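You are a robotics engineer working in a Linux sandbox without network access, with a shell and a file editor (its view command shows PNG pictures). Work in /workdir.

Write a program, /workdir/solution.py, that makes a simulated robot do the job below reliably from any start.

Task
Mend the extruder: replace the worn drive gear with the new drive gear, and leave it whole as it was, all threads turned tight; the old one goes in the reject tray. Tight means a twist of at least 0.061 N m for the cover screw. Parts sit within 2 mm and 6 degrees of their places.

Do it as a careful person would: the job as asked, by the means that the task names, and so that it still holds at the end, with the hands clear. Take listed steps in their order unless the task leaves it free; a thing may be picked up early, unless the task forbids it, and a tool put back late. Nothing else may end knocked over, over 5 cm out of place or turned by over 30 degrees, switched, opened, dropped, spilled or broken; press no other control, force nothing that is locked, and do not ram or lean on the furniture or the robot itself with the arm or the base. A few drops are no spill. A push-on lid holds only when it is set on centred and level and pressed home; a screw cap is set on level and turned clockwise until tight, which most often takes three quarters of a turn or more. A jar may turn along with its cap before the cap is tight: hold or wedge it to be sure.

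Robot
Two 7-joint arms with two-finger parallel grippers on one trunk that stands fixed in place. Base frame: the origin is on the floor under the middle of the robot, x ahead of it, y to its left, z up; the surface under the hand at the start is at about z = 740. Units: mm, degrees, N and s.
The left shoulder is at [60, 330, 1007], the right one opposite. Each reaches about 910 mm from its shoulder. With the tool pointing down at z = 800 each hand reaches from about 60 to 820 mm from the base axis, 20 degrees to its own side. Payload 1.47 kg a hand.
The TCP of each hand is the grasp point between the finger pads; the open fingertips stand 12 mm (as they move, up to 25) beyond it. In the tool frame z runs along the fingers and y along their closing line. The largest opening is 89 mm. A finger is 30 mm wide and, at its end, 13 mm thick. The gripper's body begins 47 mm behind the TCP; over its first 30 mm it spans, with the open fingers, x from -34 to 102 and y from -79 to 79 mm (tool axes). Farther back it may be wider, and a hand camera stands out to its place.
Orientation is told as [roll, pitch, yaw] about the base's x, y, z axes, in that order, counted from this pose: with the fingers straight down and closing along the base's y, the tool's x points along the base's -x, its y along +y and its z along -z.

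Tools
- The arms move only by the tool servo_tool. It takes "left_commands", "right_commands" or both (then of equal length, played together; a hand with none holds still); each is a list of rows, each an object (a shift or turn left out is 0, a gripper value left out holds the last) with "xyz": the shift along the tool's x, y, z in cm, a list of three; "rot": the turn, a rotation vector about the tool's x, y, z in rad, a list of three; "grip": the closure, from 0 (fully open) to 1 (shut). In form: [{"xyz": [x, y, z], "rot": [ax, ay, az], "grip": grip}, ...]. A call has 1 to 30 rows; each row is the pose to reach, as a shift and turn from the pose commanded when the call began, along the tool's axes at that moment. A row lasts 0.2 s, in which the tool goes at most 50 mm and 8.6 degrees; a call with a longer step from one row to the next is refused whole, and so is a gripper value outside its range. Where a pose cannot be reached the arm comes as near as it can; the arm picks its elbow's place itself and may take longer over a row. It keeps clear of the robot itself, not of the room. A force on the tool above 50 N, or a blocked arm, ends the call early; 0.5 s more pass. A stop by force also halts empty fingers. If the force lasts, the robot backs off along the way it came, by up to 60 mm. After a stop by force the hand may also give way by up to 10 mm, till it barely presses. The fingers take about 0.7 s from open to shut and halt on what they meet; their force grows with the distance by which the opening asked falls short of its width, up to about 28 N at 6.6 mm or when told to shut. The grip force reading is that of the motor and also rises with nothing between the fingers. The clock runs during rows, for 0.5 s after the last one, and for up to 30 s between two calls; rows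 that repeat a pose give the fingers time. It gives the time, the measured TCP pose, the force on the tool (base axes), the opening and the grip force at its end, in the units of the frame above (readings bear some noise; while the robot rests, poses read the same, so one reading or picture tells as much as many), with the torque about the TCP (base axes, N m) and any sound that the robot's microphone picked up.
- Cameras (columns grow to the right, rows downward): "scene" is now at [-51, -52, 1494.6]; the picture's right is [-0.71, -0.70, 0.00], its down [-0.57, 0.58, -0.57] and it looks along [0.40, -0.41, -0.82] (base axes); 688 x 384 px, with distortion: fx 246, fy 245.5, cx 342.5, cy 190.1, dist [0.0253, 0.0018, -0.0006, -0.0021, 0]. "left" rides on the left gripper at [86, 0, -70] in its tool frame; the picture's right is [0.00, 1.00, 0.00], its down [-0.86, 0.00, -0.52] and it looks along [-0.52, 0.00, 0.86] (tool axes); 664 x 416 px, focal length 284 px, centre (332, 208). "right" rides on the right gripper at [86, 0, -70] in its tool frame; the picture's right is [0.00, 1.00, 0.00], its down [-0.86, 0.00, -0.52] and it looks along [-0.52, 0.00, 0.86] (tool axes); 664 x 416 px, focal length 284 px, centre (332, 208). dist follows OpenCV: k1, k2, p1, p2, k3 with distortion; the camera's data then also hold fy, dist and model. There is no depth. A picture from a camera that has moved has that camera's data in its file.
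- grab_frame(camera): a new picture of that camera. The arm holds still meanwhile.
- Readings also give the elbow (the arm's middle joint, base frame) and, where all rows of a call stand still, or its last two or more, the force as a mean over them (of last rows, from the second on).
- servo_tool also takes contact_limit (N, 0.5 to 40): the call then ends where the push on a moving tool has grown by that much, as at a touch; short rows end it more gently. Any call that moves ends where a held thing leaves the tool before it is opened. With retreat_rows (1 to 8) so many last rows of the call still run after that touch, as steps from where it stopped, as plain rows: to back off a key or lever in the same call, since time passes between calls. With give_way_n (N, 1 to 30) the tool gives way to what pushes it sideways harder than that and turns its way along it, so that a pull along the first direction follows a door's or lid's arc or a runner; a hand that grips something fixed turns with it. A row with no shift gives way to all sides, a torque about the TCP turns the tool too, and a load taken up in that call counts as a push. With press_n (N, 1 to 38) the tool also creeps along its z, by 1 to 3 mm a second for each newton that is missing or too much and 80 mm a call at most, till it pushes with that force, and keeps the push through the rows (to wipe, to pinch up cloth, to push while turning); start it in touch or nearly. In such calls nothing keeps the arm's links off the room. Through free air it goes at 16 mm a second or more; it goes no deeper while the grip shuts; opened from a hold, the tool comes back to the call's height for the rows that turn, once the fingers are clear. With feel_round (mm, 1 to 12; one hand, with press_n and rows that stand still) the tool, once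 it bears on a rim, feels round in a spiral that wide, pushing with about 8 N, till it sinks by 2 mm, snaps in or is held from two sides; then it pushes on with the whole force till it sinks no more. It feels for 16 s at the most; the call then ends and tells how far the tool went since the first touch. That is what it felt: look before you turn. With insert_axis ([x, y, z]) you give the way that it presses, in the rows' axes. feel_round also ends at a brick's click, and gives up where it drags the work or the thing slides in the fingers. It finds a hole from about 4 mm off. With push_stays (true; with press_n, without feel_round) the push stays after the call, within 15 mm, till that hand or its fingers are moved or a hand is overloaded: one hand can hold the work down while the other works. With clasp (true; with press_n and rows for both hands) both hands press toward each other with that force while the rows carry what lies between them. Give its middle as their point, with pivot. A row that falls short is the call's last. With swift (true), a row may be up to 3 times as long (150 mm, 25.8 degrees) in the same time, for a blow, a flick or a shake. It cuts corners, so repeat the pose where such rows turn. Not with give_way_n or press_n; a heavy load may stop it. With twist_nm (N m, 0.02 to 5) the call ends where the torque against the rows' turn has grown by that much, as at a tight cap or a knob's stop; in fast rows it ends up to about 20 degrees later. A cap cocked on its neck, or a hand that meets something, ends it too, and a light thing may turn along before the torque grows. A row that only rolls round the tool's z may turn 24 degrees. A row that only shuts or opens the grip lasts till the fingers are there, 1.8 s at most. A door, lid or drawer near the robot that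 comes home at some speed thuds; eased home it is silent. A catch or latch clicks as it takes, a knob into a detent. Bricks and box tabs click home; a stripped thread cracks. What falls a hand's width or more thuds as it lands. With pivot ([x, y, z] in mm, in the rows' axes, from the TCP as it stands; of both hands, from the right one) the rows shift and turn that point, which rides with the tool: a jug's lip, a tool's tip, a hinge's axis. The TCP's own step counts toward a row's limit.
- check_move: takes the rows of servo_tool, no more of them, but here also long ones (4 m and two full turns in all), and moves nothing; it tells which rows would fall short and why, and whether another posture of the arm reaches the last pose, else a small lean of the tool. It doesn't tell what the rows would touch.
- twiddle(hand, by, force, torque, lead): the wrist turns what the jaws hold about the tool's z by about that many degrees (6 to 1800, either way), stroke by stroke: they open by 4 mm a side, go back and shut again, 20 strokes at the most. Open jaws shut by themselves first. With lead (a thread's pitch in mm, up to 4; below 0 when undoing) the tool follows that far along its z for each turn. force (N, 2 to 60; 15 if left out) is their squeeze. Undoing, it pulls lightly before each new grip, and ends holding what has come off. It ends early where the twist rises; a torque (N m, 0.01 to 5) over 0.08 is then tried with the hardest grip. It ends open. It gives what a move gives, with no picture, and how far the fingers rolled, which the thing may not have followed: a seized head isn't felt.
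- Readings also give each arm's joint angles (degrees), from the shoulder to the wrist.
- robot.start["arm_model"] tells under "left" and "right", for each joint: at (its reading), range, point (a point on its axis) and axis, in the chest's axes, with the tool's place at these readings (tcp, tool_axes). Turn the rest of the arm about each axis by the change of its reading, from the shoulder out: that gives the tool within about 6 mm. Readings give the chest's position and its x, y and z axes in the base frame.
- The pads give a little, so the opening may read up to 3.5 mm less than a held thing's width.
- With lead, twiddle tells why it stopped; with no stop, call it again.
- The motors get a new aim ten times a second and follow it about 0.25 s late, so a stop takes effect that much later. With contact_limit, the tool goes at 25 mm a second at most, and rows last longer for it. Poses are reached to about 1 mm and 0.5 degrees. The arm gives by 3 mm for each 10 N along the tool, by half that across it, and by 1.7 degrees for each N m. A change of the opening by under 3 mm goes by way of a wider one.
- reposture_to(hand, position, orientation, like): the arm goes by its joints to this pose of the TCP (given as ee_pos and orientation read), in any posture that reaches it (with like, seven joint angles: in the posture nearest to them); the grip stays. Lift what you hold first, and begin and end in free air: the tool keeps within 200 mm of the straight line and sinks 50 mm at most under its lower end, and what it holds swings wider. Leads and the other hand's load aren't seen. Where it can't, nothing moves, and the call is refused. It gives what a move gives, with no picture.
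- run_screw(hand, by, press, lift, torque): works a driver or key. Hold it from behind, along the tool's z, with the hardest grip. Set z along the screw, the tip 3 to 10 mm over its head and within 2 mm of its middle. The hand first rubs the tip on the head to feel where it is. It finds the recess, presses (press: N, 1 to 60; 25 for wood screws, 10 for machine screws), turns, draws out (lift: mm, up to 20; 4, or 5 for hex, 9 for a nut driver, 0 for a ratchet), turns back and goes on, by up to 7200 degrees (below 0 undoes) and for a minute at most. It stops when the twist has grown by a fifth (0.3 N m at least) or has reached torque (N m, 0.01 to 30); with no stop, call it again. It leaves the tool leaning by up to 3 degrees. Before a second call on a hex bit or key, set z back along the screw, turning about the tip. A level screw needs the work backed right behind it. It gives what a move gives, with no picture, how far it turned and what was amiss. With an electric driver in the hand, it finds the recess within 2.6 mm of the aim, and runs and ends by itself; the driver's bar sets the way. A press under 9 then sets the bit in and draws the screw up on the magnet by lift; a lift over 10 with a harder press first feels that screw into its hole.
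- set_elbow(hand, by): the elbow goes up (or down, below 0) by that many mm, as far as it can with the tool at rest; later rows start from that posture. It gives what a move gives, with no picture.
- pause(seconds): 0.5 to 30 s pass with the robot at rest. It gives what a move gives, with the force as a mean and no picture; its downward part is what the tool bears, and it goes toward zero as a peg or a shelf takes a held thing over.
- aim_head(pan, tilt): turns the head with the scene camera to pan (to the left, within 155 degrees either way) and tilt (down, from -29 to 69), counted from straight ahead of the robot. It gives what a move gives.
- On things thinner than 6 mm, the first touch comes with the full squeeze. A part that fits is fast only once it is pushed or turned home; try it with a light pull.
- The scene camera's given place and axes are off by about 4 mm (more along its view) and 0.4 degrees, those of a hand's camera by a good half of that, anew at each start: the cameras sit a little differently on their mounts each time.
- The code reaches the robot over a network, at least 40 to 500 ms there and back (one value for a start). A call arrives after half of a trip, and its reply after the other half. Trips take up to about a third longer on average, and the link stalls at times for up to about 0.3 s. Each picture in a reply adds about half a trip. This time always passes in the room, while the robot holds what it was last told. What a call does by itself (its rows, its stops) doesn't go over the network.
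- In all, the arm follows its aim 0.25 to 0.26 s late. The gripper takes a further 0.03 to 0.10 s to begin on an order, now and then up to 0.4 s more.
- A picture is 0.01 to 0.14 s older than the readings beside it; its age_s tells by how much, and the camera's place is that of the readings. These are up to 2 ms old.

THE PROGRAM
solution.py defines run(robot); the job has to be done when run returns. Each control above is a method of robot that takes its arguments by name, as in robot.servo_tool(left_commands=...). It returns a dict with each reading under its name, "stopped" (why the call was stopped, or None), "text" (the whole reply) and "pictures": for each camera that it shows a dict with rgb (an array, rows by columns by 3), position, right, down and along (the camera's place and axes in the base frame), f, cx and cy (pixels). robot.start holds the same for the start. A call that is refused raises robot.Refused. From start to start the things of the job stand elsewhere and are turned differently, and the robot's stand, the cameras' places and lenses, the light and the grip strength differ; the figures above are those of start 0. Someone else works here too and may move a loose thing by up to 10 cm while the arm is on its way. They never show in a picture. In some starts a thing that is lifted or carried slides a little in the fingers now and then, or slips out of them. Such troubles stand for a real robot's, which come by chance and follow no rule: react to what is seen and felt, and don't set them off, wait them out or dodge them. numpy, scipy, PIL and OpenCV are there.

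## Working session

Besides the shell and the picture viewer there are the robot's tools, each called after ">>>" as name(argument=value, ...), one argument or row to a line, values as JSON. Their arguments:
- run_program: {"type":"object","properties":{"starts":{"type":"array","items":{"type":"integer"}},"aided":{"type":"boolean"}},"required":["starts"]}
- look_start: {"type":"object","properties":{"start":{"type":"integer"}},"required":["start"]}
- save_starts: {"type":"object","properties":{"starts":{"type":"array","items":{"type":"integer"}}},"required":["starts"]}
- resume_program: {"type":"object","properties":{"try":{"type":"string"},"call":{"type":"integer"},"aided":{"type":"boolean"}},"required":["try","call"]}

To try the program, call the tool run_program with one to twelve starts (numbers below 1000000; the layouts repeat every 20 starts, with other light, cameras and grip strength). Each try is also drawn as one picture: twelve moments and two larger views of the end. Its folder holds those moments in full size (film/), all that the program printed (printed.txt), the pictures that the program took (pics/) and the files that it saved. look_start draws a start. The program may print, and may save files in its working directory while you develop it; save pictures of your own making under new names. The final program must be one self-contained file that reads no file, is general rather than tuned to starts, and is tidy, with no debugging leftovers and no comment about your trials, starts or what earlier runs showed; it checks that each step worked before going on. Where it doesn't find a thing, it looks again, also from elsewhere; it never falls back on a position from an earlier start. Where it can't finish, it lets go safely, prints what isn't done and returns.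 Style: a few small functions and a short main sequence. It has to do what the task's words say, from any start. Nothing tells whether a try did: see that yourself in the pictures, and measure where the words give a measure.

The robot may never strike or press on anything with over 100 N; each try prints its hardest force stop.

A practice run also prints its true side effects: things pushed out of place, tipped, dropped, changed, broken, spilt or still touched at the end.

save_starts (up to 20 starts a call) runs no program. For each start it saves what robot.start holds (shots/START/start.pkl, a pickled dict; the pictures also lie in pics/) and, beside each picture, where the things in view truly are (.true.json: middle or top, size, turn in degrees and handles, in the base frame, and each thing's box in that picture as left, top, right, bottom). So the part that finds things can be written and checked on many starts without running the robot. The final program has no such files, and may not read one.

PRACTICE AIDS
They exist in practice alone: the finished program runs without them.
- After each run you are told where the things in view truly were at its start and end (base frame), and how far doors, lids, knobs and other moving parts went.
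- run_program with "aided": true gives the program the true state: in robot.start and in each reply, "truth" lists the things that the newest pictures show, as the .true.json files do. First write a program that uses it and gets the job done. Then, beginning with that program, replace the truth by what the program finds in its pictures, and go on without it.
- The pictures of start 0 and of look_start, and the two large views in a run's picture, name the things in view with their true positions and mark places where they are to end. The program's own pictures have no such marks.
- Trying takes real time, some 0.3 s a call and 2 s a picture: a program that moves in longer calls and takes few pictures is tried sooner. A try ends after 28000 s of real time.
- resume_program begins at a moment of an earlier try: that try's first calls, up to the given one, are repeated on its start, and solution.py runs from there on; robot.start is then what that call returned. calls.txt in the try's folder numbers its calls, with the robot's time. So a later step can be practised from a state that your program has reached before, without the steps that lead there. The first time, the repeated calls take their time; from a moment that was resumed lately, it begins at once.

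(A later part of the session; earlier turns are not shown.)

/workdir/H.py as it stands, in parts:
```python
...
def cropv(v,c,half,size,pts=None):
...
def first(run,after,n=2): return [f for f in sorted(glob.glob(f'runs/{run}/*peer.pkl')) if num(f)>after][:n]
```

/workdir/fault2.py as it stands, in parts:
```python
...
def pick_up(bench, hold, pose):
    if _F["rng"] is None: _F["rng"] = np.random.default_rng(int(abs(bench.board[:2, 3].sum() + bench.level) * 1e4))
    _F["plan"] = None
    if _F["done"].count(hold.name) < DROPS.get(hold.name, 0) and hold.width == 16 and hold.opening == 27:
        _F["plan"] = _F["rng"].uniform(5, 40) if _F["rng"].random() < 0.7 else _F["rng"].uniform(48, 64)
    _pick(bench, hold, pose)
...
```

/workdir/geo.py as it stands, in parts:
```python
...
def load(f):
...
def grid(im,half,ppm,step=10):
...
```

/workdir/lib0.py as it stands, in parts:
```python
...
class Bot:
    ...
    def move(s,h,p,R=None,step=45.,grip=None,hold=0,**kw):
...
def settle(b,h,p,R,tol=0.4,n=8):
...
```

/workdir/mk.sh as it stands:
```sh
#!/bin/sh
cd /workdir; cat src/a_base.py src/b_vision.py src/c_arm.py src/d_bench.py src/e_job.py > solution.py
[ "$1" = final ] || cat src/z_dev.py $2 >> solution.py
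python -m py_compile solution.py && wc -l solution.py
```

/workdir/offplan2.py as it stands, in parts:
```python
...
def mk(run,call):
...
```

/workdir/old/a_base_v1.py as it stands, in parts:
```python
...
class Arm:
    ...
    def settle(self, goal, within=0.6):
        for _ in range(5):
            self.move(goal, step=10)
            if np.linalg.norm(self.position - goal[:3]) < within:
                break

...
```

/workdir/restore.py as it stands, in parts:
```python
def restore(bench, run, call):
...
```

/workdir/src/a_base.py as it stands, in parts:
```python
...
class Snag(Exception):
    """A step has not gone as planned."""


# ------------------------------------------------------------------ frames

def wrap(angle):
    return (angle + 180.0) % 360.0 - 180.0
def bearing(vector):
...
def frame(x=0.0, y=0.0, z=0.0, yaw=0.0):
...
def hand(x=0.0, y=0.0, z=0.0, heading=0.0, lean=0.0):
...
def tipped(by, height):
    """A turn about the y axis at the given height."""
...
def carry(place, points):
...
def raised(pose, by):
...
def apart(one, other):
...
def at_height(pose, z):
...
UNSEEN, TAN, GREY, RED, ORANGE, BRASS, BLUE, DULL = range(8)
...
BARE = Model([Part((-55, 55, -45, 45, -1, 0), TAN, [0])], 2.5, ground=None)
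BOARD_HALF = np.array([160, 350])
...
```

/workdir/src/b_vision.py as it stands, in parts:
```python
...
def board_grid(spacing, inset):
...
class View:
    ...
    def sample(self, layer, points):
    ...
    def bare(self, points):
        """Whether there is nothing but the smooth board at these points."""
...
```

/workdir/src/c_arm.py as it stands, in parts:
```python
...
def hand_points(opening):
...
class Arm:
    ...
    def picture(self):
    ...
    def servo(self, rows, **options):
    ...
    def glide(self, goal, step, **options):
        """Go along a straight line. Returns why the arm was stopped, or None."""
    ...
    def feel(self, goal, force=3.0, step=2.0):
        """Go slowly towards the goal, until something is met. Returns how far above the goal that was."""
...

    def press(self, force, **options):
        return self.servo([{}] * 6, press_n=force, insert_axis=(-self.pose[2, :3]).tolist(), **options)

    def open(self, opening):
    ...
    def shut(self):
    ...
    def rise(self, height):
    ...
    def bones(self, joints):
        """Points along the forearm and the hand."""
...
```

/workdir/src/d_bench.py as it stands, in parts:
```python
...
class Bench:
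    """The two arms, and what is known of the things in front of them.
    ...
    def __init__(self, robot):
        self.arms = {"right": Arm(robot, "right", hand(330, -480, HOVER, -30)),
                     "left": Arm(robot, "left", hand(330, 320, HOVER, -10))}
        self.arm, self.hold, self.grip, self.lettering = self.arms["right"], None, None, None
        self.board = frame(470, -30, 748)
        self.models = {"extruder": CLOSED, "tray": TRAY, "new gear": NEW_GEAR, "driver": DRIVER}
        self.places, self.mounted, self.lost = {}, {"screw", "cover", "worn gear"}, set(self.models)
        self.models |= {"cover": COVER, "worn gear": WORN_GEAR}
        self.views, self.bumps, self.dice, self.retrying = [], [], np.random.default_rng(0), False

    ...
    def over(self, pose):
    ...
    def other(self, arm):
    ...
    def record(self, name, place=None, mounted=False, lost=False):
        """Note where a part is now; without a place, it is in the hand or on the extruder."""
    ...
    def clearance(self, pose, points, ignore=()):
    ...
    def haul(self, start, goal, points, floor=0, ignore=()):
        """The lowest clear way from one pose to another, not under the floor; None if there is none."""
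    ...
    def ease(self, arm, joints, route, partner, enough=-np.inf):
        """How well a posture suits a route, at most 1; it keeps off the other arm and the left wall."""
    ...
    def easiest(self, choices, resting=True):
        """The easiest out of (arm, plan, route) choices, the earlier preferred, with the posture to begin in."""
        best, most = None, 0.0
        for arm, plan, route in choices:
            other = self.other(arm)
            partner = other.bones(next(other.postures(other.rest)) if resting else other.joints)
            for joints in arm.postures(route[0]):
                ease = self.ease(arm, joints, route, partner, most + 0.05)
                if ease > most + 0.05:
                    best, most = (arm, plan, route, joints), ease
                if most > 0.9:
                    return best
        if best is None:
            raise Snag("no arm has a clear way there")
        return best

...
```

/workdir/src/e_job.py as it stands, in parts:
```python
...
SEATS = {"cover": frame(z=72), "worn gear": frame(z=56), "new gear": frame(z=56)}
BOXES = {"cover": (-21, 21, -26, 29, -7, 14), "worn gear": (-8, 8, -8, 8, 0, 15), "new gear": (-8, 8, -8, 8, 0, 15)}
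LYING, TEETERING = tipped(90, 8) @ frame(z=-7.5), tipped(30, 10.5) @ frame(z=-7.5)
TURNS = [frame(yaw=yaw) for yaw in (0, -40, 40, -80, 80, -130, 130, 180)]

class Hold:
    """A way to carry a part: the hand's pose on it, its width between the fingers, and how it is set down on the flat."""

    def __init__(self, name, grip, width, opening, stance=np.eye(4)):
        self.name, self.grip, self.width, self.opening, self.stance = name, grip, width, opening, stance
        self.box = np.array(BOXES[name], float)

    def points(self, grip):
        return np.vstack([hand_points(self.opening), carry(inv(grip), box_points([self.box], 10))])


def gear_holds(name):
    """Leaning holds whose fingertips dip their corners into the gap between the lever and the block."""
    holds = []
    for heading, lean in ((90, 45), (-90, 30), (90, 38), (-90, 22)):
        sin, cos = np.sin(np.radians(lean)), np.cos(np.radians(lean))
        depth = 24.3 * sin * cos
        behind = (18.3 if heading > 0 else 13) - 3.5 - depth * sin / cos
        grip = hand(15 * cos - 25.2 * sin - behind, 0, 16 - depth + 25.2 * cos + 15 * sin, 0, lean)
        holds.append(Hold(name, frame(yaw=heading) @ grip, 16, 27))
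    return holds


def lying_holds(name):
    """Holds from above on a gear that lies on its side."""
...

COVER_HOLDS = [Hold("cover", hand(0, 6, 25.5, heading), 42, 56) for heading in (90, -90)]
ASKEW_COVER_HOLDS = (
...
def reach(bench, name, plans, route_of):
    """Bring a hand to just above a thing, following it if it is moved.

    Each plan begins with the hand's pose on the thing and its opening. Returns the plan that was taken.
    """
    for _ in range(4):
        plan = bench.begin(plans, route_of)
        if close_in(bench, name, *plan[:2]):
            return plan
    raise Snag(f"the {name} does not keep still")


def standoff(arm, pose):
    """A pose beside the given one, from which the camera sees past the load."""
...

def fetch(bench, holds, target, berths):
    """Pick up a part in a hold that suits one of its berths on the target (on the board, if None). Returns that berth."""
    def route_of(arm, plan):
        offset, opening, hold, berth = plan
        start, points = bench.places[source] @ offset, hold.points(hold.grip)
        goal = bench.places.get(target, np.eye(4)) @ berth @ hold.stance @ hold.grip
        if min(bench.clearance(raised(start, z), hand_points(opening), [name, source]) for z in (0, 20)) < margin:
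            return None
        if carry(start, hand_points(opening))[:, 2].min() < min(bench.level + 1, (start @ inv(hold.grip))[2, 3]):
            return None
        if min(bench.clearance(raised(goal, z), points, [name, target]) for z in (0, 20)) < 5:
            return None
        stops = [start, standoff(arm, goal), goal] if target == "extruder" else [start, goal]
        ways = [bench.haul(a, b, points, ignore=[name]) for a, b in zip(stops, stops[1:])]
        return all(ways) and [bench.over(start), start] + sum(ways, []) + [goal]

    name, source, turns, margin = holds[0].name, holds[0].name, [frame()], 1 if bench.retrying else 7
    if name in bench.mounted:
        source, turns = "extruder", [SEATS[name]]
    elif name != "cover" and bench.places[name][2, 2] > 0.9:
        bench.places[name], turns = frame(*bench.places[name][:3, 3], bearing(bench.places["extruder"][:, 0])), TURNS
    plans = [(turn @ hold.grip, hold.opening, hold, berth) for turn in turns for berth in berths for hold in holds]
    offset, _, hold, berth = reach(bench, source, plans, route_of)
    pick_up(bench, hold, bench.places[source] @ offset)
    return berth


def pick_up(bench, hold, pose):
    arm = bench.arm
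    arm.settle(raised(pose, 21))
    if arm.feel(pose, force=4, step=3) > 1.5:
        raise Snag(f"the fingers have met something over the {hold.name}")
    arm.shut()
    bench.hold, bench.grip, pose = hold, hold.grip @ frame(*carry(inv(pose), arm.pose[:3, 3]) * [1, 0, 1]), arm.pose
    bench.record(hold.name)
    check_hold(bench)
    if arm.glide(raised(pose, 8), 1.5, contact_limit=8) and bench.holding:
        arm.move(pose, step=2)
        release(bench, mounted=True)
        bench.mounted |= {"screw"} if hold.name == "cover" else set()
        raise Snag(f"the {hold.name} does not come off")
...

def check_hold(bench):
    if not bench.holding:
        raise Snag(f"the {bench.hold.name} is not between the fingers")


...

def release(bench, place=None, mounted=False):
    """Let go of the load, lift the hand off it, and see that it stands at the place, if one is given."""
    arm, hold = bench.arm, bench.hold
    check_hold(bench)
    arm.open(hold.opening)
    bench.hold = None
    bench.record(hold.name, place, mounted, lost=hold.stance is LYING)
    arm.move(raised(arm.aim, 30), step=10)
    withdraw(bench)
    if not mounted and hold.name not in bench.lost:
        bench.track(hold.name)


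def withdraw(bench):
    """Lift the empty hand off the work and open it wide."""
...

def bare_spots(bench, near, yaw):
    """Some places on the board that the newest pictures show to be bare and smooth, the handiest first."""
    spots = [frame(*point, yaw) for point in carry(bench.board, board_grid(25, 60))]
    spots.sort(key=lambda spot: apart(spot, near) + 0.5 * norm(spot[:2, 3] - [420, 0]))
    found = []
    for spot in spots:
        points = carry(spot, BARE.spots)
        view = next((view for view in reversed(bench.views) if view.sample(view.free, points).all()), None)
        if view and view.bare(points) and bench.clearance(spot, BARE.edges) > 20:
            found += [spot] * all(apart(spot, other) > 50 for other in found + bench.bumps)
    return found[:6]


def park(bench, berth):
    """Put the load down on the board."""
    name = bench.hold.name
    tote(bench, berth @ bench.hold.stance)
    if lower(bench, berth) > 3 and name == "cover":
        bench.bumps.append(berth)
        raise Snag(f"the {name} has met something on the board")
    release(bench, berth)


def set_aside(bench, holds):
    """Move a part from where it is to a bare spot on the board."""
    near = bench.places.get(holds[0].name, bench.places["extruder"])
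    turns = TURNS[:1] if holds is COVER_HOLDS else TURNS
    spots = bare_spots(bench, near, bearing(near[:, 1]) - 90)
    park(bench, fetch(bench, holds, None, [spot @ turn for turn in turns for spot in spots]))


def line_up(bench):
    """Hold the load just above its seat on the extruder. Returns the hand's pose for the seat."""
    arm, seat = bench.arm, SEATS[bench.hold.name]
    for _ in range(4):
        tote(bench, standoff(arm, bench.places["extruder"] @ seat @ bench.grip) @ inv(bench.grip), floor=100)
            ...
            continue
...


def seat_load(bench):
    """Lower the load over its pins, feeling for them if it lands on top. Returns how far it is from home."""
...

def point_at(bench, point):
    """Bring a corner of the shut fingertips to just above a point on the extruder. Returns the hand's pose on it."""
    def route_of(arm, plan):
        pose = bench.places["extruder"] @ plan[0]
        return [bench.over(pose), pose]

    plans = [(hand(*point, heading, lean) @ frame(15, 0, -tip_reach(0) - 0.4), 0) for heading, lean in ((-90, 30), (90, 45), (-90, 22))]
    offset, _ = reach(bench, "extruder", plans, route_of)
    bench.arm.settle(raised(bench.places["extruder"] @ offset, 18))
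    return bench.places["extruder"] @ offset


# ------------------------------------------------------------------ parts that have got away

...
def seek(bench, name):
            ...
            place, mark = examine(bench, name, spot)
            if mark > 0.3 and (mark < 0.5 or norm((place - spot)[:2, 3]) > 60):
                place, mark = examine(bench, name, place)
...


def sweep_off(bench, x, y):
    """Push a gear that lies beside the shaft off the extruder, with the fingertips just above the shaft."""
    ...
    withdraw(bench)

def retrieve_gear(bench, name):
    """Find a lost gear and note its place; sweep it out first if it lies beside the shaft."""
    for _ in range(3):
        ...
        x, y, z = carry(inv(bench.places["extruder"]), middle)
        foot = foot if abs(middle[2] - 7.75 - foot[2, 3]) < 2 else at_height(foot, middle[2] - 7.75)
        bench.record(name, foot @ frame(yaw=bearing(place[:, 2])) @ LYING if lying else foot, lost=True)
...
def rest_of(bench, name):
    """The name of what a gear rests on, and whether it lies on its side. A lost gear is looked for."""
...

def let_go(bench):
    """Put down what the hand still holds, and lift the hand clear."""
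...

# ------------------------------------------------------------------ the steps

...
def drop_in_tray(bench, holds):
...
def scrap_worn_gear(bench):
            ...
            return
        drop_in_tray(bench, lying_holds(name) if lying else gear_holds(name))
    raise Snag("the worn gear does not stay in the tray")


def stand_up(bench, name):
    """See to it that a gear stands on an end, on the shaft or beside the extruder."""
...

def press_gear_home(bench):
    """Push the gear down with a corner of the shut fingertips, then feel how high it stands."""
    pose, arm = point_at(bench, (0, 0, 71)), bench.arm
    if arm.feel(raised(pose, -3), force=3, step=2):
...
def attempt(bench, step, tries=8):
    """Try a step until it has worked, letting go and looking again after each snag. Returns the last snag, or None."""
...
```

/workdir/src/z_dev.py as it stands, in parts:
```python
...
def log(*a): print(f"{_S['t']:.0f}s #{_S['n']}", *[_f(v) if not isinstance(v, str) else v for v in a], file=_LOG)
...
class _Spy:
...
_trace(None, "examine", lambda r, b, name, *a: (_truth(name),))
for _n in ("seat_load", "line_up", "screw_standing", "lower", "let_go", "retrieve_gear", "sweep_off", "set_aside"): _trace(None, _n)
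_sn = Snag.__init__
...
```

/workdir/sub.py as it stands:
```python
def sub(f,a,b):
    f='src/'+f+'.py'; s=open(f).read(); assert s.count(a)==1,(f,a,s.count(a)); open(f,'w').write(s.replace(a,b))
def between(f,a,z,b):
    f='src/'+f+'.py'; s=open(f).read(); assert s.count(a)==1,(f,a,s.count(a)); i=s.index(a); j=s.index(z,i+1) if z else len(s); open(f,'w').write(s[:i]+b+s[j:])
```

```bash
cd /workdir && cp -r src old/v3 && cat > ed.py <<'EOF'
from sub import *
sub('a_base','''    """A step has not gone as planned."""
''','''    """A step has not gone as planned."""


class NoWay(Snag):
    """Neither arm can go the way that a step needs."""
''')
sub('d_bench','raise Snag("no arm has a clear way there")','raise NoWay("no arm has a clear way there")')
sub('c_arm','''    def press(self, force, **options):
        return self.servo([{}] * 6, press_n=force, insert_axis=(-self.pose[2, :3]).tolist(), **options)
''','''    def press(self, force, shift=(0, 0, 0), **options):
        """Push straight down, and keep the push while the hand shifts."""
        shifts = np.linspace(0, 1, 6 + int(norm(shift) / 2))[:, None] * (shift @ self.pose[:3, :3])
        return self.servo([{"xyz": (row / 10).tolist()} for row in shifts], press_n=force,
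                          insert_axis=(-self.pose[2, :3]).tolist(), **options)
''')
between('e_job','LYING, TEETERING =','class Hold','''LYING, TEETERING = tipped(90, 8) @ frame(z=-7.5), tipped(28, 10.4) @ frame(z=-7.5)
TURNS = [frame(yaw=yaw) for yaw in (0, -45, 45, -90, 90, -135, 135, 180)]


''')
between('e_job','def gear_holds(name):','COVER_HOLDS = [','''def by_corner(x, z, lean, corner=-15):
    """The pose of a leaning hand with a corner of its fingertips at a point; the corner at +15 is on the camera's side."""
    return hand(x, 0, z, 0, lean) @ frame(-corner, 0, -25.2)


def gear_holds(name):
    """Leaning holds whose fingertips dip their corners into the gap between the lever and the block."""
    holds = []
    for heading, lean in ((90, 45), (-90, 30), (90, 38), (-90, 22)):
        sin, cos = np.sin(np.radians(lean)), np.cos(np.radians(lean))
        depth = 24.3 * sin * cos
        behind = (18.3 if heading > 0 else 13) - 3.5 - depth * sin / cos
        holds.append(Hold(name, frame(yaw=heading) @ by_corner(-behind, 16 - depth, lean), 16, 27))
    return holds


def steep_holds(name, lying):
    """Holds from above on a loose gear, some of which reach no farther than the gear does."""
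    grips = [by_corner(-15, 2.5, 0), by_corner(-5, 2.5, 0), by_corner(-5, 9.5, -15)]
    if lying:
        return [Hold(name, inv(LYING) @ frame(yaw=heading) @ grip, 15.5, 27, LYING) for grip in grips for heading in (90, -90, 0, 180)]
    return [Hold(name, grip, 16, 27) for grip in grips]


def righting_holds(name):
    """Holds on one end of a lying gear, with which it can be set down so that it tips onto the other."""
    return [Hold(name, end @ by_corner(6.5, 20.5, 60, 15) @ frame(yaw=roll), 16, 27, TEETERING @ end)
            for roll in (0, 180) for end in (frame(), inv(LYING) @ frame(yaw=180) @ LYING)]


''')
between('e_job','def fetch(','def check_hold','''def fetch(bench, holds, target, berths):
    """Pick up a part in a hold that suits one of its berths on the target (on the board, if None). Returns that berth."""
    def room(offset, hold):
        start, points = bench.places[source] @ offset, hand_points(hold.opening)
        return min(bench.clearance(raised(start, z), points, [name, source]) for z in (0, 8)), carry(start, points)[:, 2].min()

    def route_of(arm, plan):
        offset, _, hold, berth = plan
        start, points = bench.places[source] @ offset, hold.points(hold.grip)
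        goal = bench.places.get(target, np.eye(4)) @ berth @ hold.stance @ hold.grip
        if min(bench.clearance(raised(goal, z), points, [name, target]) for z in (0, 20)) < 5:
            return None
        stops = [start, standoff(arm, goal), goal] if target == "extruder" else [start, goal]
        ways = [bench.haul(a, b, points, ignore=[name]) for a, b in zip(stops, stops[1:])]
        return all(ways) and [bench.over(start), start] + sum(ways, []) + [goal]

    name, source, turns = holds[0].name, holds[0].name, [frame()]
    if name in bench.mounted:
        source, turns = "extruder", [SEATS[name]]
    elif name != "cover" and bench.places[name][2, 2] > 0.9:
        bench.places[name], turns = frame(*bench.places[name][:3, 3], bearing(bench.places["extruder"][:, 0])), TURNS
    grips = [(turn @ hold.grip, hold, *room(turn @ hold.grip, hold)) for turn in turns for hold in holds]
    margin = 0.5 if bench.retrying or name in bench.lost else 7
    plans = [(offset, hold.opening, hold, berth) for berth in berths for offset, hold, gap, lowest in grips
             if gap > margin and lowest > bench.level + 0.5]
    offset, _, hold, berth = reach(bench, source, plans, route_of)
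    pick_up(bench, hold, bench.places[source] @ offset)
    return berth


def pick_up(bench, hold, pose):
    arm, mounted = bench.arm, hold.name in bench.mounted
    arm.settle(raised(pose, 21))
    if arm.feel(pose, force=4, step=3) > 1.5:
        raise Snag(f"the fingers have met something over the {hold.name}")
    arm.shut()
    bench.hold, bench.grip, pose = hold, hold.grip @ frame(*carry(inv(pose), arm.pose[:3, 3]) * [1, 0, 1]), arm.pose
    bench.record(hold.name)
    check_hold(bench)
    if arm.glide(raised(pose, 8), 1.5, contact_limit=8) and bench.holding and mounted:
        arm.move(pose, step=2)
        release(bench, mounted=True)
        bench.mounted |= {"screw"} if hold.name == "cover" else set()
        raise Snag(f"the {hold.name} does not come off")
    check_hold(bench)
    arm.move(raised(pose, 22) if mounted else back_off(bench), step=5)


def back_off(bench):
    """The nearby pose of the hand that leaves it and its load the most room to rise."""
    poses, points = [raised(frame(*shift) @ bench.arm.aim, 14) for shift in grid(15, 15)], bench.hold.points(bench.grip)
    return max(poses, key=lambda pose: min(15, *[bench.clearance(raised(pose, z), points) for z in (0, 20, 40)])
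               - 0.01 * apart(pose, bench.arm.aim))


''')
between('e_job','def point_at(','# ------------------------------------------------------------------ parts that','''def point_at(bench, point):
    """Bring a corner of the shut fingertips to just above a point on the extruder. Returns the hand's pose on it."""
    def route_of(arm, plan):
        pose = bench.places["extruder"] @ plan[0]
        return [bench.over(pose), pose]

    plans = [(frame(*point, heading) @ by_corner(0, -0.5, lean), 0) for heading, lean in ((-90, 30), (90, 45), (-90, 22), (90, 30))]
    offset, _ = reach(bench, "extruder", plans, route_of)
    bench.arm.settle(raised(bench.places["extruder"] @ offset, 18))
    return bench.places["extruder"] @ offset


''')
between('e_job','def sweep_off(','def retrieve_gear','''def drag_off(bench, x, y, z):
    """Drag a gear from beside the shaft over the extruder's edge, with the fingertips pressed on its top."""
    pose, arm = point_at(bench, (x + 3 * np.sign(x), y, z + 7.75)), bench.arm
    if arm.feel(raised(pose, -4), force=2, step=1.5):
        arm.press(3, bench.places["extruder"][:3, 0] * 28 * np.sign(x))
    arm.move(raised(arm.aim, 20), step=10)
    withdraw(bench)


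''')
sub('e_job','sweep_off(bench, x, y)','drag_off(bench, x, y, z)')
sub('e_job','sweep it out first','drag it out first')
between('e_job','def let_go(','# ------------------------------------------------------------------ the steps','''def put_down(bench):
    """Put the load on a bare spot that has not been tried yet, or else straight down."""
    arm, hold = bench.arm, bench.hold
    held, partner = arm.aim @ inv(bench.grip), bench.other(arm).bones(bench.other(arm).joints)
    berths = bare_spots(bench, held, bearing((held @ inv(hold.stance))[:, 1]) - 90)
    poses = [berth @ hold.stance @ bench.grip for berth in berths]
    eases = [bench.ease(arm, arm.joints, [bench.over(pose), pose], partner) for pose in poses]
    if berths and not arm.glide(raised(arm.aim, 22), 5):
        bench.tried.append(berths[np.argmax(eases)])
        park(bench, bench.tried[-1])
    elif bench.holding:
        arm.feel(at_height(arm.aim, bench.level), step=5)
        release(bench, frame(*arm.pose[:2, 3], bench.level), lost=True)


def let_go(bench):
    """Put down what the hand still holds, and lift the hand clear."""
    arm = bench.arm
    if bench.holding:
        put_down(bench)
    if bench.hold:
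        bench.record(bench.hold.name, frame(*arm.pose[:2, 3], bench.level), lost=True)
        bench.hold = None
    if arm.opening > 3:
        arm.open(min(89, arm.opening + 8))
    withdraw(bench)


''')
sub('e_job','bench.bumps.append(berth)','bench.tried.append(berth)')
sub('e_job','found + bench.bumps','found + bench.tried')
sub('d_bench','self.bumps','self.tried')
sub('e_job','def release(bench, place=None, mounted=False):','def release(bench, place=None, mounted=False, lost=False):')
sub('e_job','lost=hold.stance is LYING)','lost or hold.stance is LYING)')
sub('e_job','''        drop_in_tray(bench, lying_holds(name) if lying else gear_holds(name))
''','''        holds = [] if lying else gear_holds(name)
        drop_in_tray(bench, holds if support == "shaft" else steep_holds(name, lying) + holds)
''')
between('e_job','def stand_up(','def press_gear_home','''def slip_on(bench, name):
    """Take a standing gear to the shaft. Returns whether it has snapped home."""
    fetch(bench, gear_holds(name), "extruder", [SEATS[name]])
    bench.arm.sounds = ""
    short = seat_load(bench)
    if short > 9:
        raise Snag(f"the {name} has not found the shaft")
    release(bench, mounted=True)
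    return short < 2.5 and bench.arm.sounds.endswith("snap")


def mount_new_gear(bench):
    name = "new gear"
    for _ in range(6):
        support, lying = rest_of(bench, name)
        if support == "shaft":
            press_gear_home(bench)
            return
        try:
            if lying:
                set_aside(bench, righting_holds(name))
            elif slip_on(bench, name):
                return
        except NoWay:
            set_aside(bench, steep_holds(name, lying))
    raise Snag("the new gear does not stand up")


''')
sub('z_dev','"sweep_off"','"drag_off"')
EOF
python ed.py
cat > res.py <<'EOF'


# ---- practice: carry on from an earlier try
def run(robot):
    src, call, name = open("/workdir/resume.txt").read().split(None, 2); name = name.strip()
    exec(open("/workdir/restore.py").read(), globals())
    spy = _Spy(robot); spy.start = dict(pickle.load(open("/workdir/shots/0/start.pkl", "rb")), **robot.start)
    bench = Bench(spy); restore(bench, src, int(call)); bench.lost = {name}
    for arm in bench.arms.values(): arm.picture()
    try: print(attempt(bench, {"new gear": mount_new_gear, "worn gear": scrap_worn_gear, "cover": lift_cover}[name], tries=4))
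    except Exception: log(traceback.format_exc()); print("CRASH", traceback.format_exc()[-300:])
EOF
sed -i 's/sweep/drag/' S; ./mk.sh dev res.py; echo "033_start61 137 new gear" > resume.txt
```

```text
1537 solution.py
```

>>> resume_program(
  try="033_start61",
  call=137,
  aided=true,
)

```text
start 61: the program ran to its end; ended at 653 s after 112 calls; force stops 0; side effects: none; picture: runs/034_start61/film.png
truly, at the start (base frame, mm): extruder middle [448.0, 126.0, 786.0], turned -104.0 degrees; extruder cover middle [449.0, 125.0, 824.0], turned -104.0 degrees; new drive gear middle [371.0, 27.0, 755.0], turned 11.0 degrees; cover screw middle [468.0, 121.0, 823.0], turned -104.0 degrees; reject top [512.0, -108.0, 752.0], turned -90.0 degrees; hex screwdriver middle [372.0, -98.0, 809.0], turned -90.0 degrees; reject tray middle [512.0, -108.0, 759.0], turned -90.0 degrees; extruder kit board middle [432.0, 92.0, 770.0], turned -90.0 degrees; extruder leaflet middle [742.0, 79.0, 873.0], turned -86.0 degrees
truly, at the end (base frame, mm): extruder middle [448.0, 125.0, 786.0], turned -104.0 degrees; extruder cover middle [411.0, 316.0, 752.0], turned -104.0 degrees; new drive gear middle [330.0, 185.0, 756.0], turned -153.0 degrees; cover screw middle [430.0, 312.0, 758.0], turned 17.0 degrees; worn drive gear middle [511.0, -109.0, 759.0], turned -104.0 degrees; reject top [512.0, -108.0, 752.0], turned -90.0 degrees; extruder kit board middle [432.0, 92.0, 770.0], turned -90.0 degrees; hex screwdriver middle [372.0, -98.0, 809.0], turned -90.0 degrees; reject tray middle [512.0, -108.0, 759.0], turned -90.0 degrees; extruder leaflet middle [742.0, 79.0, 873.0], turned -86.0 degrees
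the new gear is not between the fingers
```

```bash
cd /workdir; W=140 ./L 034_start61 "=====" 80 | grep -v "swing\|retrieve_gear\|let_go"
```

```text
405s #2 ===== mount_new_gear
423s #10 examine new gear -> ([444.3 110.4 803.6 0. 2.1] 0.45) T[445, 110, 811]-5.0/0
446s #18 examine new gear -> ([444.3 110.7 803.8 0. 1.5] 0.47) T[445, 110, 811]-5.0/0
456s #22 track extruder -> 1.81 [ 448.3 125.6 747.6 -103.7 0. ] T[448, 125, 786]-104.0/0
460s #26 track extruder -> 0.50 [ 448.6 125.6 747.6 -103.6 0. ] T[448, 125, 786]-104.0/0
469s #31 > {'cl': 2} right [442.5, 106.2, 847.4] F [0.1, 0.2, -0.2] w 0.00 el -172 15 (right hand): touch
469s #31 feel -> 3.30 [443. 106.6 843.9 166.3 30. ] [442.9 106.6 847.2 166.3 30.1]
473s #32 > {'press_n': 3} right [436.8, 78.9, 837.1] F [0.4, 0.4, -0.2] w 0.00 el -186 
478s #35 drag_off -> None
495s #43 examine new gear -> ([434.2 67.2 759. 0.1 10.4] 0.26) T[434, 68, 768]-16.0/88
515s #51 examine new gear -> ([431.5 60.4 765.1 253.7 -88. ] 0.50) T[434, 68, 768]-16.0/88
536s #59 examine new gear -> ([433.2 61.7 765. 76.6 88.5] 0.42) T[434, 68, 768]-16.0/88
557s #67 feel -> 0.00 [431.7 56.8 788.3 253.2 -30. ] [432.1 58. 788.3 253. -30. ]
562s #70 pick_up new gear -> None [-22.7 0. -3.9 0. 60. ] -0.10
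569s #73 SNAG the new gear is not between the fingers
569s #74 > {} right [382.3, 125.8, 815.5] F [-0.7, -0.5, -0.2] w 0.00 el -188 2 (right hand): the held thing left the tool
569s #74 SNAG the right arm was stopped: 2 (right hand): the held thing left the tool
587s #85 examine new gear -> ([387.2 176.5 753. 98.6 88.7] 0.52) T[386, 181, 756]-174.0/90
587s #85 SNAG no arm has a clear way there
587s #85 SNAG no arm has a clear way there
609s #94 examine new gear -> ([387.5 174.5 754.2 -83.1 -89.9] 0.48) T[386, 181, 756]-174.0/90
627s #102 examine new gear -> ([387.8 174.5 754.1 -83.1 -89.5] 0.48) T[386, 181, 756]-174.0/90
627s #102 SNAG no arm has a clear way there
652s #111 feel -> 0.00 [377. 180.8 775.3 186.9 0. ] [376.6 180.7 775.6 186.7 -0. ]
653s #112 SNAG the new gear is not between the fingers
```

```bash
cd /workdir && cat > ed.py <<'EOF'
from sub import *
between('e_job','def righting_holds(name):','COVER_HOLDS = [','''def righting_holds(name):
    """Holds on one end of a lying gear, with which it can be set down so that it tips onto the other."""
    return [Hold(name, end @ by_corner(7, 13, 45, 15) @ frame(yaw=180), 16, 27, TEETERING @ end)
            for end in (frame(), inv(LYING) @ frame(yaw=180) @ LYING)]


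''')
sub('e_job','foot if abs(middle[2] - 7.75 - foot[2, 3]) < 2 else','foot if middle[2] - 7.75 < foot[2, 3] + 3 else')
EOF
python ed.py; cat > v7.py <<'EOF'
exec(open('H.py').read())
cases=[('034_start61',2),('034_start61',35),('034_start61',43),('034_start61',76),('033_start62',141),('033_start64',138),('033_start63',255),('033_start66',124)]
rows=[]
for run,after in cases:
    fs=first(run,after)
    col=[]
    for f in fs:
        d=load(f); v=d['view']; c=np.array(d['truth']['new drive gear']['centre']); a=cropv(v,c,25,190)
        pal=np.array([[0,0,0],[170,150,110],[120,120,120],[255,0,0],[255,130,0],[255,255,0],[0,0,255]],np.float32); v.image=pal[v.colours]
        col+=[a,cropv(v,c,25,190)]
    rows.append(np.vstack(col))
cv2.imwrite('o.png',np.hstack(rows)[...,::-1])
EOF
python v7.py
```

```text
(no output)
```

View /workdir/o.png

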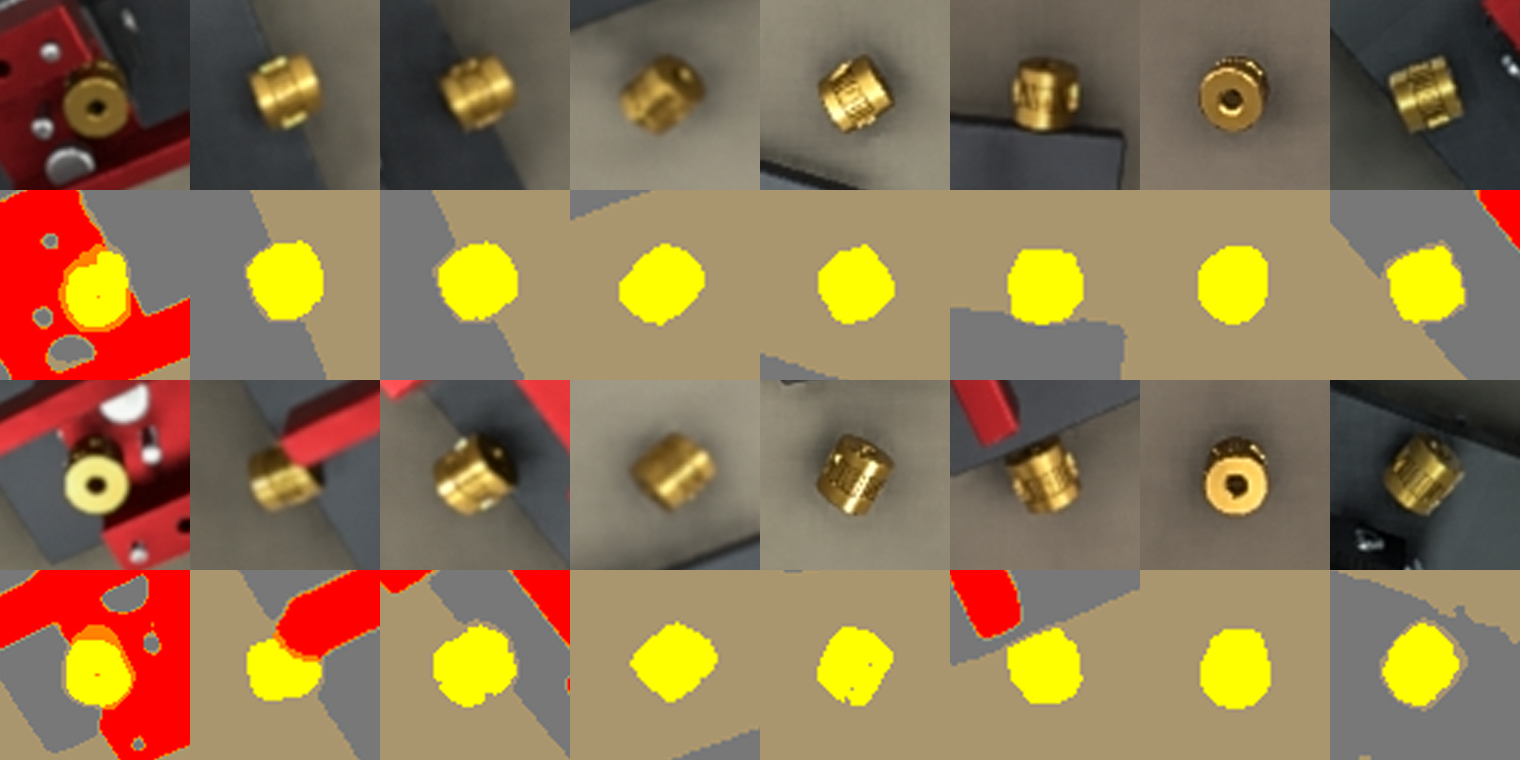

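```bash
cd /workdir && sed -i 's/if mark > 0.3 and (mark < 0.5/if mark > 0.25 and (mark < 0.5/' src/e_job.py && ./mk.sh dev res.py
```

```text
1537 solution.py
```

>>> resume_program(
  try="033_start61",
  call=137,
  aided=true,
)

```text
start 61: the program ran to its end; ended at 592 s after 80 calls; force stops 0; side effects: none; picture: runs/035_start61/film.png
truly, at the start (base frame, mm): extruder middle [448.0, 126.0, 786.0], turned -104.0 degrees; extruder cover middle [449.0, 125.0, 824.0], turned -104.0 degrees; new drive gear middle [371.0, 27.0, 755.0], turned 11.0 degrees; cover screw middle [468.0, 121.0, 823.0], turned -104.0 degrees; reject top [512.0, -108.0, 752.0], turned -90.0 degrees; hex screwdriver middle [372.0, -98.0, 809.0], turned -90.0 degrees; reject tray middle [512.0, -108.0, 759.0], turned -90.0 degrees; extruder kit board middle [432.0, 92.0, 770.0], turned -90.0 degrees; extruder leaflet middle [742.0, 79.0, 873.0], turned -86.0 degrees
truly, at the end (base frame, mm): extruder middle [448.0, 125.0, 786.0], turned -104.0 degrees; extruder cover middle [411.0, 316.0, 752.0], turned -104.0 degrees; new drive gear middle [385.0, 68.0, 756.0], turned -47.0 degrees; cover screw middle [430.0, 312.0, 758.0], turned 17.0 degrees; worn drive gear middle [511.0, -109.0, 759.0], turned -104.0 degrees; reject top [512.0, -108.0, 752.0], turned -90.0 degrees; hex screwdriver middle [372.0, -98.0, 809.0], turned -90.0 degrees; extruder kit board middle [432.0, 92.0, 770.0], turned -90.0 degrees; reject tray middle [512.0, -108.0, 759.0], turned -90.0 degrees; extruder leaflet middle [742.0, 79.0, 873.0], turned -86.0 degrees
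no arm has a clear way there
```

```bash
cd /workdir && cat > R <<'EOF'
#!/bin/sh
r=$(ls runs | tail -1); echo $r $(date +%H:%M); W=${W:-125} ./L $r "=====" 400 | grep -v "swing\|retrieve_gear\|let_go\|track extruder\|look_past\|line_up\|hand): touch\|calibrate" | sed 's/^[0-9]*s //' | head -${1:-40}
EOF
chmod +x R; ./R
```

```text
035_start61 17:39
#2 ===== mount_new_gear
#10 examine new gear -> ([444.6 110.6 803.6 0. 1.2] 0.49) T[445, 110, 811]-5.0/0
#18 examine new gear -> ([444.5 110.4 804.1 0. 1. ] 0.44) T[445, 110, 811]-5.0/0
#28 feel -> 3.34 [442.9 106.5 844.1 166.2 30. ] [443.3 106.9 847.5 166.3 30.1]
#29 > {'press_n': 3} right [436.8, 79.6, 840.1] F [-0.8, 0, 0.5] w 0.00 el -186 
#32 drag_off -> None
#40 examine new gear -> ([377.4 65. 754.9 218.5 -79.8] 0.37) T[385, 68, 756]-47.0/90
#48 examine new gear -> ([380. 64.6 756.2 227.6 -88.2] 0.51) T[385, 68, 756]-47.0/90
#48 SNAG no arm has a clear way there
#48 SNAG no arm has a clear way there
#56 examine new gear -> ([380.5 64.4 756.3 225.6 -88.9] 0.52) T[385, 68, 756]-47.0/90
#56 SNAG no arm has a clear way there
#56 SNAG no arm has a clear way there
#64 examine new gear -> ([380.7 63.8 754.2 222. -86.6] 0.61) T[385, 68, 756]-47.0/90
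#64 SNAG no arm has a clear way there
#64 SNAG no arm has a clear way there
#72 examine new gear -> ([381.4 64.5 755.5 53.5 87.2] 0.45) T[385, 68, 756]-47.0/90
#80 examine new gear -> ([380.1 66.8 755. 40.5 82. ] 0.52) T[385, 68, 756]-47.0/90
#80 SNAG no arm has a clear way there
#80 SNAG no arm has a clear way there
```

```bash
cd /workdir && cat > w2.py <<'EOF'
exec(open('offplan2.py').read().split("if __name__")[0])
b,d=mk('033_start61',137); restore(b,'035_start61',48); b.record('new gear',frame(385,68,b.level,43)@LYING,lost=True)
print(list(b.places)); sp=bare_spots(b,b.places['new gear'],0); print([s[:2,3] for s in sp])
for H in (righting_holds('new gear'),steep_holds('new gear',True)):
    print([(round(float(b.clearance(b.places['new gear']@h.grip,hand_points(27),['new gear'])),1),round(float(carry(b.places['new gear']@h.grip,hand_points(27))[:,2].min()-b.level),1)) for h in H])
    try: set_aside(b,H)
    except Done as e: print(e)
g=carry(b.board,board_grid(12,20)); im=np.zeros((*(len(np.arange(20-h,h-20,12)) for h in BOARD_HALF[::-1]),3),np.uint8).reshape(-1,3)
for k,p in enumerate(g):
    pts=carry(frame(*p),BARE.spots); v=next((v for v in reversed(b.views) if v.sample(v.free,pts).all()),None)
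    im[k]=(0,0,0) if v is None else (255*(np.mean(v.sample(v.colours,pts)==TAN)>0.998),255*v.sample(v.smooth,pts).all(),100+155*(b.clearance(frame(*p),BARE.edges)>20))
im=im.reshape(-1,len(np.arange(-140,140,12)),3)
print('\n'.join(''.join(' ' if not p[2] else '#' if p[2]<200 else 'c' if not p[0] else 's' if not p[1] else '.' for p in r) for r in im.transpose(1,0,2)))
EOF
python w2.py
```

```text
['extruder', 'tray', 'driver', 'cover', 'worn gear', 'new gear']
[array([ 384., -182.]), array([509., 393.])]
[(0.0, 1.1), (3.6, 1.1)]
NONE plans 0 routes 0 0s
[(0.0, 2.6), (0.0, 2.6), (0.0, 2.6), (0.0, 2.6), (0.0, 2.6), (0.0, 2.6), (0.0, 2.6), (3.6, 2.6), (0.0, 1.8), (0.0, 1.8), (0.0, 1.8), (3.6, 1.8)]
NONE plans 0 routes 0 0s
ccccc############cccccccccccccccccccccccccccccccccccccc
ccccc############ccc##########cccccccccc########ccccccc
ccccc############cc#############ccccccc#############ccc
ccccc############.##################sss##############cc
ccccc############.###################################cc
ccccc#####cc#####.###################################cc
ccccc#####cc#####.###################################cc
ccc..#####cc#########################################cc
c....#####cc#########################################cc
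c.###################################################cc
c####################################################cc
c####################################################cc
c####################################################cc
c####################################################cc
c####################################################cc
c####################################################cc
c###################################################ccc
c###################################################ccc
c###################################################ccc
c#######################################sssss.......ccc
c######################################.............ccc
#######################################################
#######################################################
#######################################################
```

```bash
cd /workdir && cat > ed.py <<'EOF'
from sub import *
between('e_job','def bare_spots(','def park(','''def bare_spots(bench, name, near, yaw):
    """Some places for a part that the newest pictures show to be bare and smooth board, the handiest first."""
    spots = [frame(*point, yaw) for point in carry(bench.board, board_grid(25, 60))]
    spots.sort(key=lambda spot: apart(spot, near) + 0.5 * norm(spot[:2, 3] - [420, 0]))
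    found, size = [], 1 if name == "cover" else 0.6
    for spot in spots:
        points = carry(spot, BARE.spots * size)
        view = next((view for view in reversed(bench.views) if view.sample(view.free, points).all()), None)
        if view and view.bare(points) and bench.clearance(spot, BARE.edges * size) > 20:
            found += [spot] * all(apart(spot, other) > 50 for other in found + bench.tried)
    return found[:6]


''')
between('e_job','def set_aside(','def line_up(','''def set_aside(bench, holds):
    """Move a part from where it is to a bare spot on the board."""
    name = holds[0].name
    near = bench.places.get(name, bench.places["extruder"])
    spots = [spot for yaw in (bearing(near[:, 1]) - 90, bearing(bench.board[:, 1])) for spot in bare_spots(bench, name, near, yaw)]
    turns = TURNS[::7] if name == "cover" else TURNS
    park(bench, fetch(bench, holds, None, [spot @ turn for turn in turns for spot in spots[:6]]))


''')
sub('e_job','bare_spots(bench, held, bearing','bare_spots(bench, hold.name, held, bearing')
between('e_job','def point_at(','# ------------------------------------------------------------------ parts that','''def point_at(bench, name, spot):
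    """Bring the shut fingertips to just above a spot on a thing. Returns the hand's pose on the spot."""
    def route_of(arm, plan):
        pose = bench.places[name] @ plan[0]
        return bench.clearance(pose, hand_points(0), {name} - {"extruder"}) > 0.5 and [bench.over(pose), pose]

    tips = [frame(yaw=heading) @ by_corner(0, -0.5, lean) for heading, lean in ((-90, 30), (90, 45), (-90, 22), (90, 30))]
    tips += [turn @ by_corner(-5, -0.5, 0) for turn in TURNS if name != "extruder"]
    offset, _ = reach(bench, name, [(inv(bench.places[name]) @ spot @ tip, 0) for tip in tips], route_of)
    bench.arm.settle(raised(bench.places[name] @ offset, 18))
    return bench.places[name] @ offset


''')
sub('e_job','point_at(bench, (0, 0, 71))','point_at(bench, "extruder", raised(bench.places["extruder"], 71))')
between('e_job','def drag_off(','def retrieve_gear','''def drag_out(bench, name):
    """Drag a gear that no hold suits towards the open, with the fingertips pressed on its top."""
    if name in bench.mounted:
        raise Snag(f"no arm can reach the {name}")
    top = frame(*carry(bench.places[name], [0, 0, 7.5]) + [0, 0, 7.75], bearing(bench.places["extruder"][:, 0]))
    way = max((top @ turn for turn in TURNS), key=lambda way: bench.clearance(way, [[30, 0, -6]], [name]))[:3, 0]
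    bench.lost.add(name)
    pose, arm = point_at(bench, name, frame(*3 * way) @ top), bench.arm
    if arm.feel(raised(pose, -4), force=2, step=1.5):
        arm.press(3, 28 * way)
    arm.move(raised(arm.aim, 20), step=10)
    withdraw(bench)


''')
sub('e_job','drag_off(bench, x, y, z)','drag_out(bench, name)')
sub('z_dev','"drag_off"','"drag_out"')
sub('e_job','''    for _ in range(4):
        support, lying = rest_of(bench, name)
        if support == "tray":''','''    for _ in range(5):
        support, lying = rest_of(bench, name)
        if support == "tray":''')
sub('e_job','''        drop_in_tray(bench, holds if support == "shaft" else steep_holds(name, lying) + holds)
''','''        try:
            drop_in_tray(bench, holds if support == "shaft" else steep_holds(name, lying) + holds)
        except NoWay:
            drag_out(bench, name)
''')
sub('e_job','''        try:
            if lying:
                set_aside(bench, righting_holds(name))
            elif slip_on(bench, name):
                return
        except NoWay:
            set_aside(bench, steep_holds(name, lying))
''','''        with contextlib.suppress(NoWay):
            if lying:
                set_aside(bench, righting_holds(name))
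            elif slip_on(bench, name):
                return
            continue
        try:
            set_aside(bench, steep_holds(name, lying))
        except NoWay:
            drag_out(bench, name)
''')
EOF
python ed.py; ./mk.sh dev res.py; sed -i 's/bare_spots(b,b.places/bare_spots(b,"new gear",b.places/' w2.py offplan2.py; python w2.py | head -6
```

```text
1550 solution.py
['extruder', 'tray', 'driver', 'cover', 'worn gear', 'new gear']
[array([384.,  -7.]), array([334.,  18.]), array([334., 118.]), array([334., 193.]), array([ 334., -182.]), array([509., 318.])]
[(0.0, 1.1), (3.6, 1.1)]
left plans 48 routes 41 ease 1.00 lean 45 8s
[(0.0, 2.6), (0.0, 2.6), (0.0, 2.6), (0.0, 2.6), (0.0, 2.6), (0.0, 2.6), (0.0, 2.6), (3.6, 2.6), (0.0, 1.8), (0.0, 1.8), (0.0, 1.8), (3.6, 1.8)]
left plans 96 routes 69 ease 1.00 lean 0 12s
```

>>> resume_program(
  try="033_start61",
  call=137,
  aided=true,
)

```text
start 61: the program ran to its end; ended at 556 s after 72 calls; force stops 0; side effects: none; picture: runs/036_start61/film.png
truly, at the start (base frame, mm): extruder middle [448.0, 126.0, 786.0], turned -104.0 degrees; extruder cover middle [449.0, 125.0, 824.0], turned -104.0 degrees; new drive gear middle [371.0, 27.0, 755.0], turned 11.0 degrees; cover screw middle [468.0, 121.0, 823.0], turned -104.0 degrees; reject top [512.0, -108.0, 752.0], turned -90.0 degrees; hex screwdriver middle [372.0, -98.0, 809.0], turned -90.0 degrees; reject tray middle [512.0, -108.0, 759.0], turned -90.0 degrees; extruder kit board middle [432.0, 92.0, 770.0], turned -90.0 degrees; extruder leaflet middle [742.0, 79.0, 873.0], turned -86.0 degrees
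truly, at the end (base frame, mm): extruder middle [448.0, 125.0, 786.0], turned -104.0 degrees; extruder cover middle [411.0, 316.0, 752.0], turned -104.0 degrees; new drive gear middle [448.0, 125.0, 812.0], turned 91.0 degrees; cover screw middle [430.0, 312.0, 758.0], turned 17.0 degrees; worn drive gear middle [511.0, -109.0, 759.0], turned -104.0 degrees; reject top [512.0, -108.0, 752.0], turned -90.0 degrees; extruder kit board middle [432.0, 92.0, 770.0], turned -90.0 degrees; hex screwdriver middle [372.0, -98.0, 809.0], turned -90.0 degrees; reject tray middle [512.0, -108.0, 759.0], turned -90.0 degrees; extruder leaflet middle [742.0, 79.0, 873.0], turned -86.0 degrees
None
```

```bash
cd /workdir && ./R
```

```text
036_start61 17:46
#2 ===== mount_new_gear
#10 examine new gear -> ([444.5 110.4 803.8 0. 0.7] 0.42) T[445, 110, 811]-5.0/0
#18 examine new gear -> ([444.6 110.5 803.7 0. 0.8] 0.50) T[445, 110, 811]-5.0/0
#28 feel -> 3.73 [443.6 107.7 843.7 165.8 30. ] [444.4 107.9 847.4 165.9 30.1]
#29 > {'press_n': 3} right [436.7, 80.9, 841.6] F [0.2, -0.4, -0.3] w 0.20 el -188 
#32 drag_out new gear -> None
#40 examine new gear -> ([429.3 52.3 746.7 -0. 3.3] 0.65) T[430, 53, 755]-1.0/0
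#48 examine new gear -> ([429.7 52.9 746. -0. 1.8] 0.43) T[430, 53, 755]-1.0/0
#56 feel -> 0.00 [429.1 50. 782.4 75.8 30. ] [428.3 51.2 782. 75.8 29.9]
#59 pick_up new gear -> None [ -0. 2.1 34.5 -90. 30. ] -0.30
#67 feel -> 6.72 [450.6 125.2 835. 166.4 29.7] [450.7 125.1 841.7 166.5 29.9]
#68 > {'press_n': 7} right [450.2, 124.7, 838.8] F [-5.1, -3.6, 7.8] w 15.50 heard snap el -142 
#68 seat_load -> 0.12
```

```bash
cd /workdir && sed -i 's/DROPS = .*/DROPS = {"worn gear": 1, "new gear": 1}/; s/hold.width == 16 and hold.opening == 27/hold.name != "cover" and hold.grip[2, 2] > -0.95 and hold.stance[2, 2] == 1/' fault2.py && ./mk.sh dev fault2.py
```

```text
1588 solution.py
```

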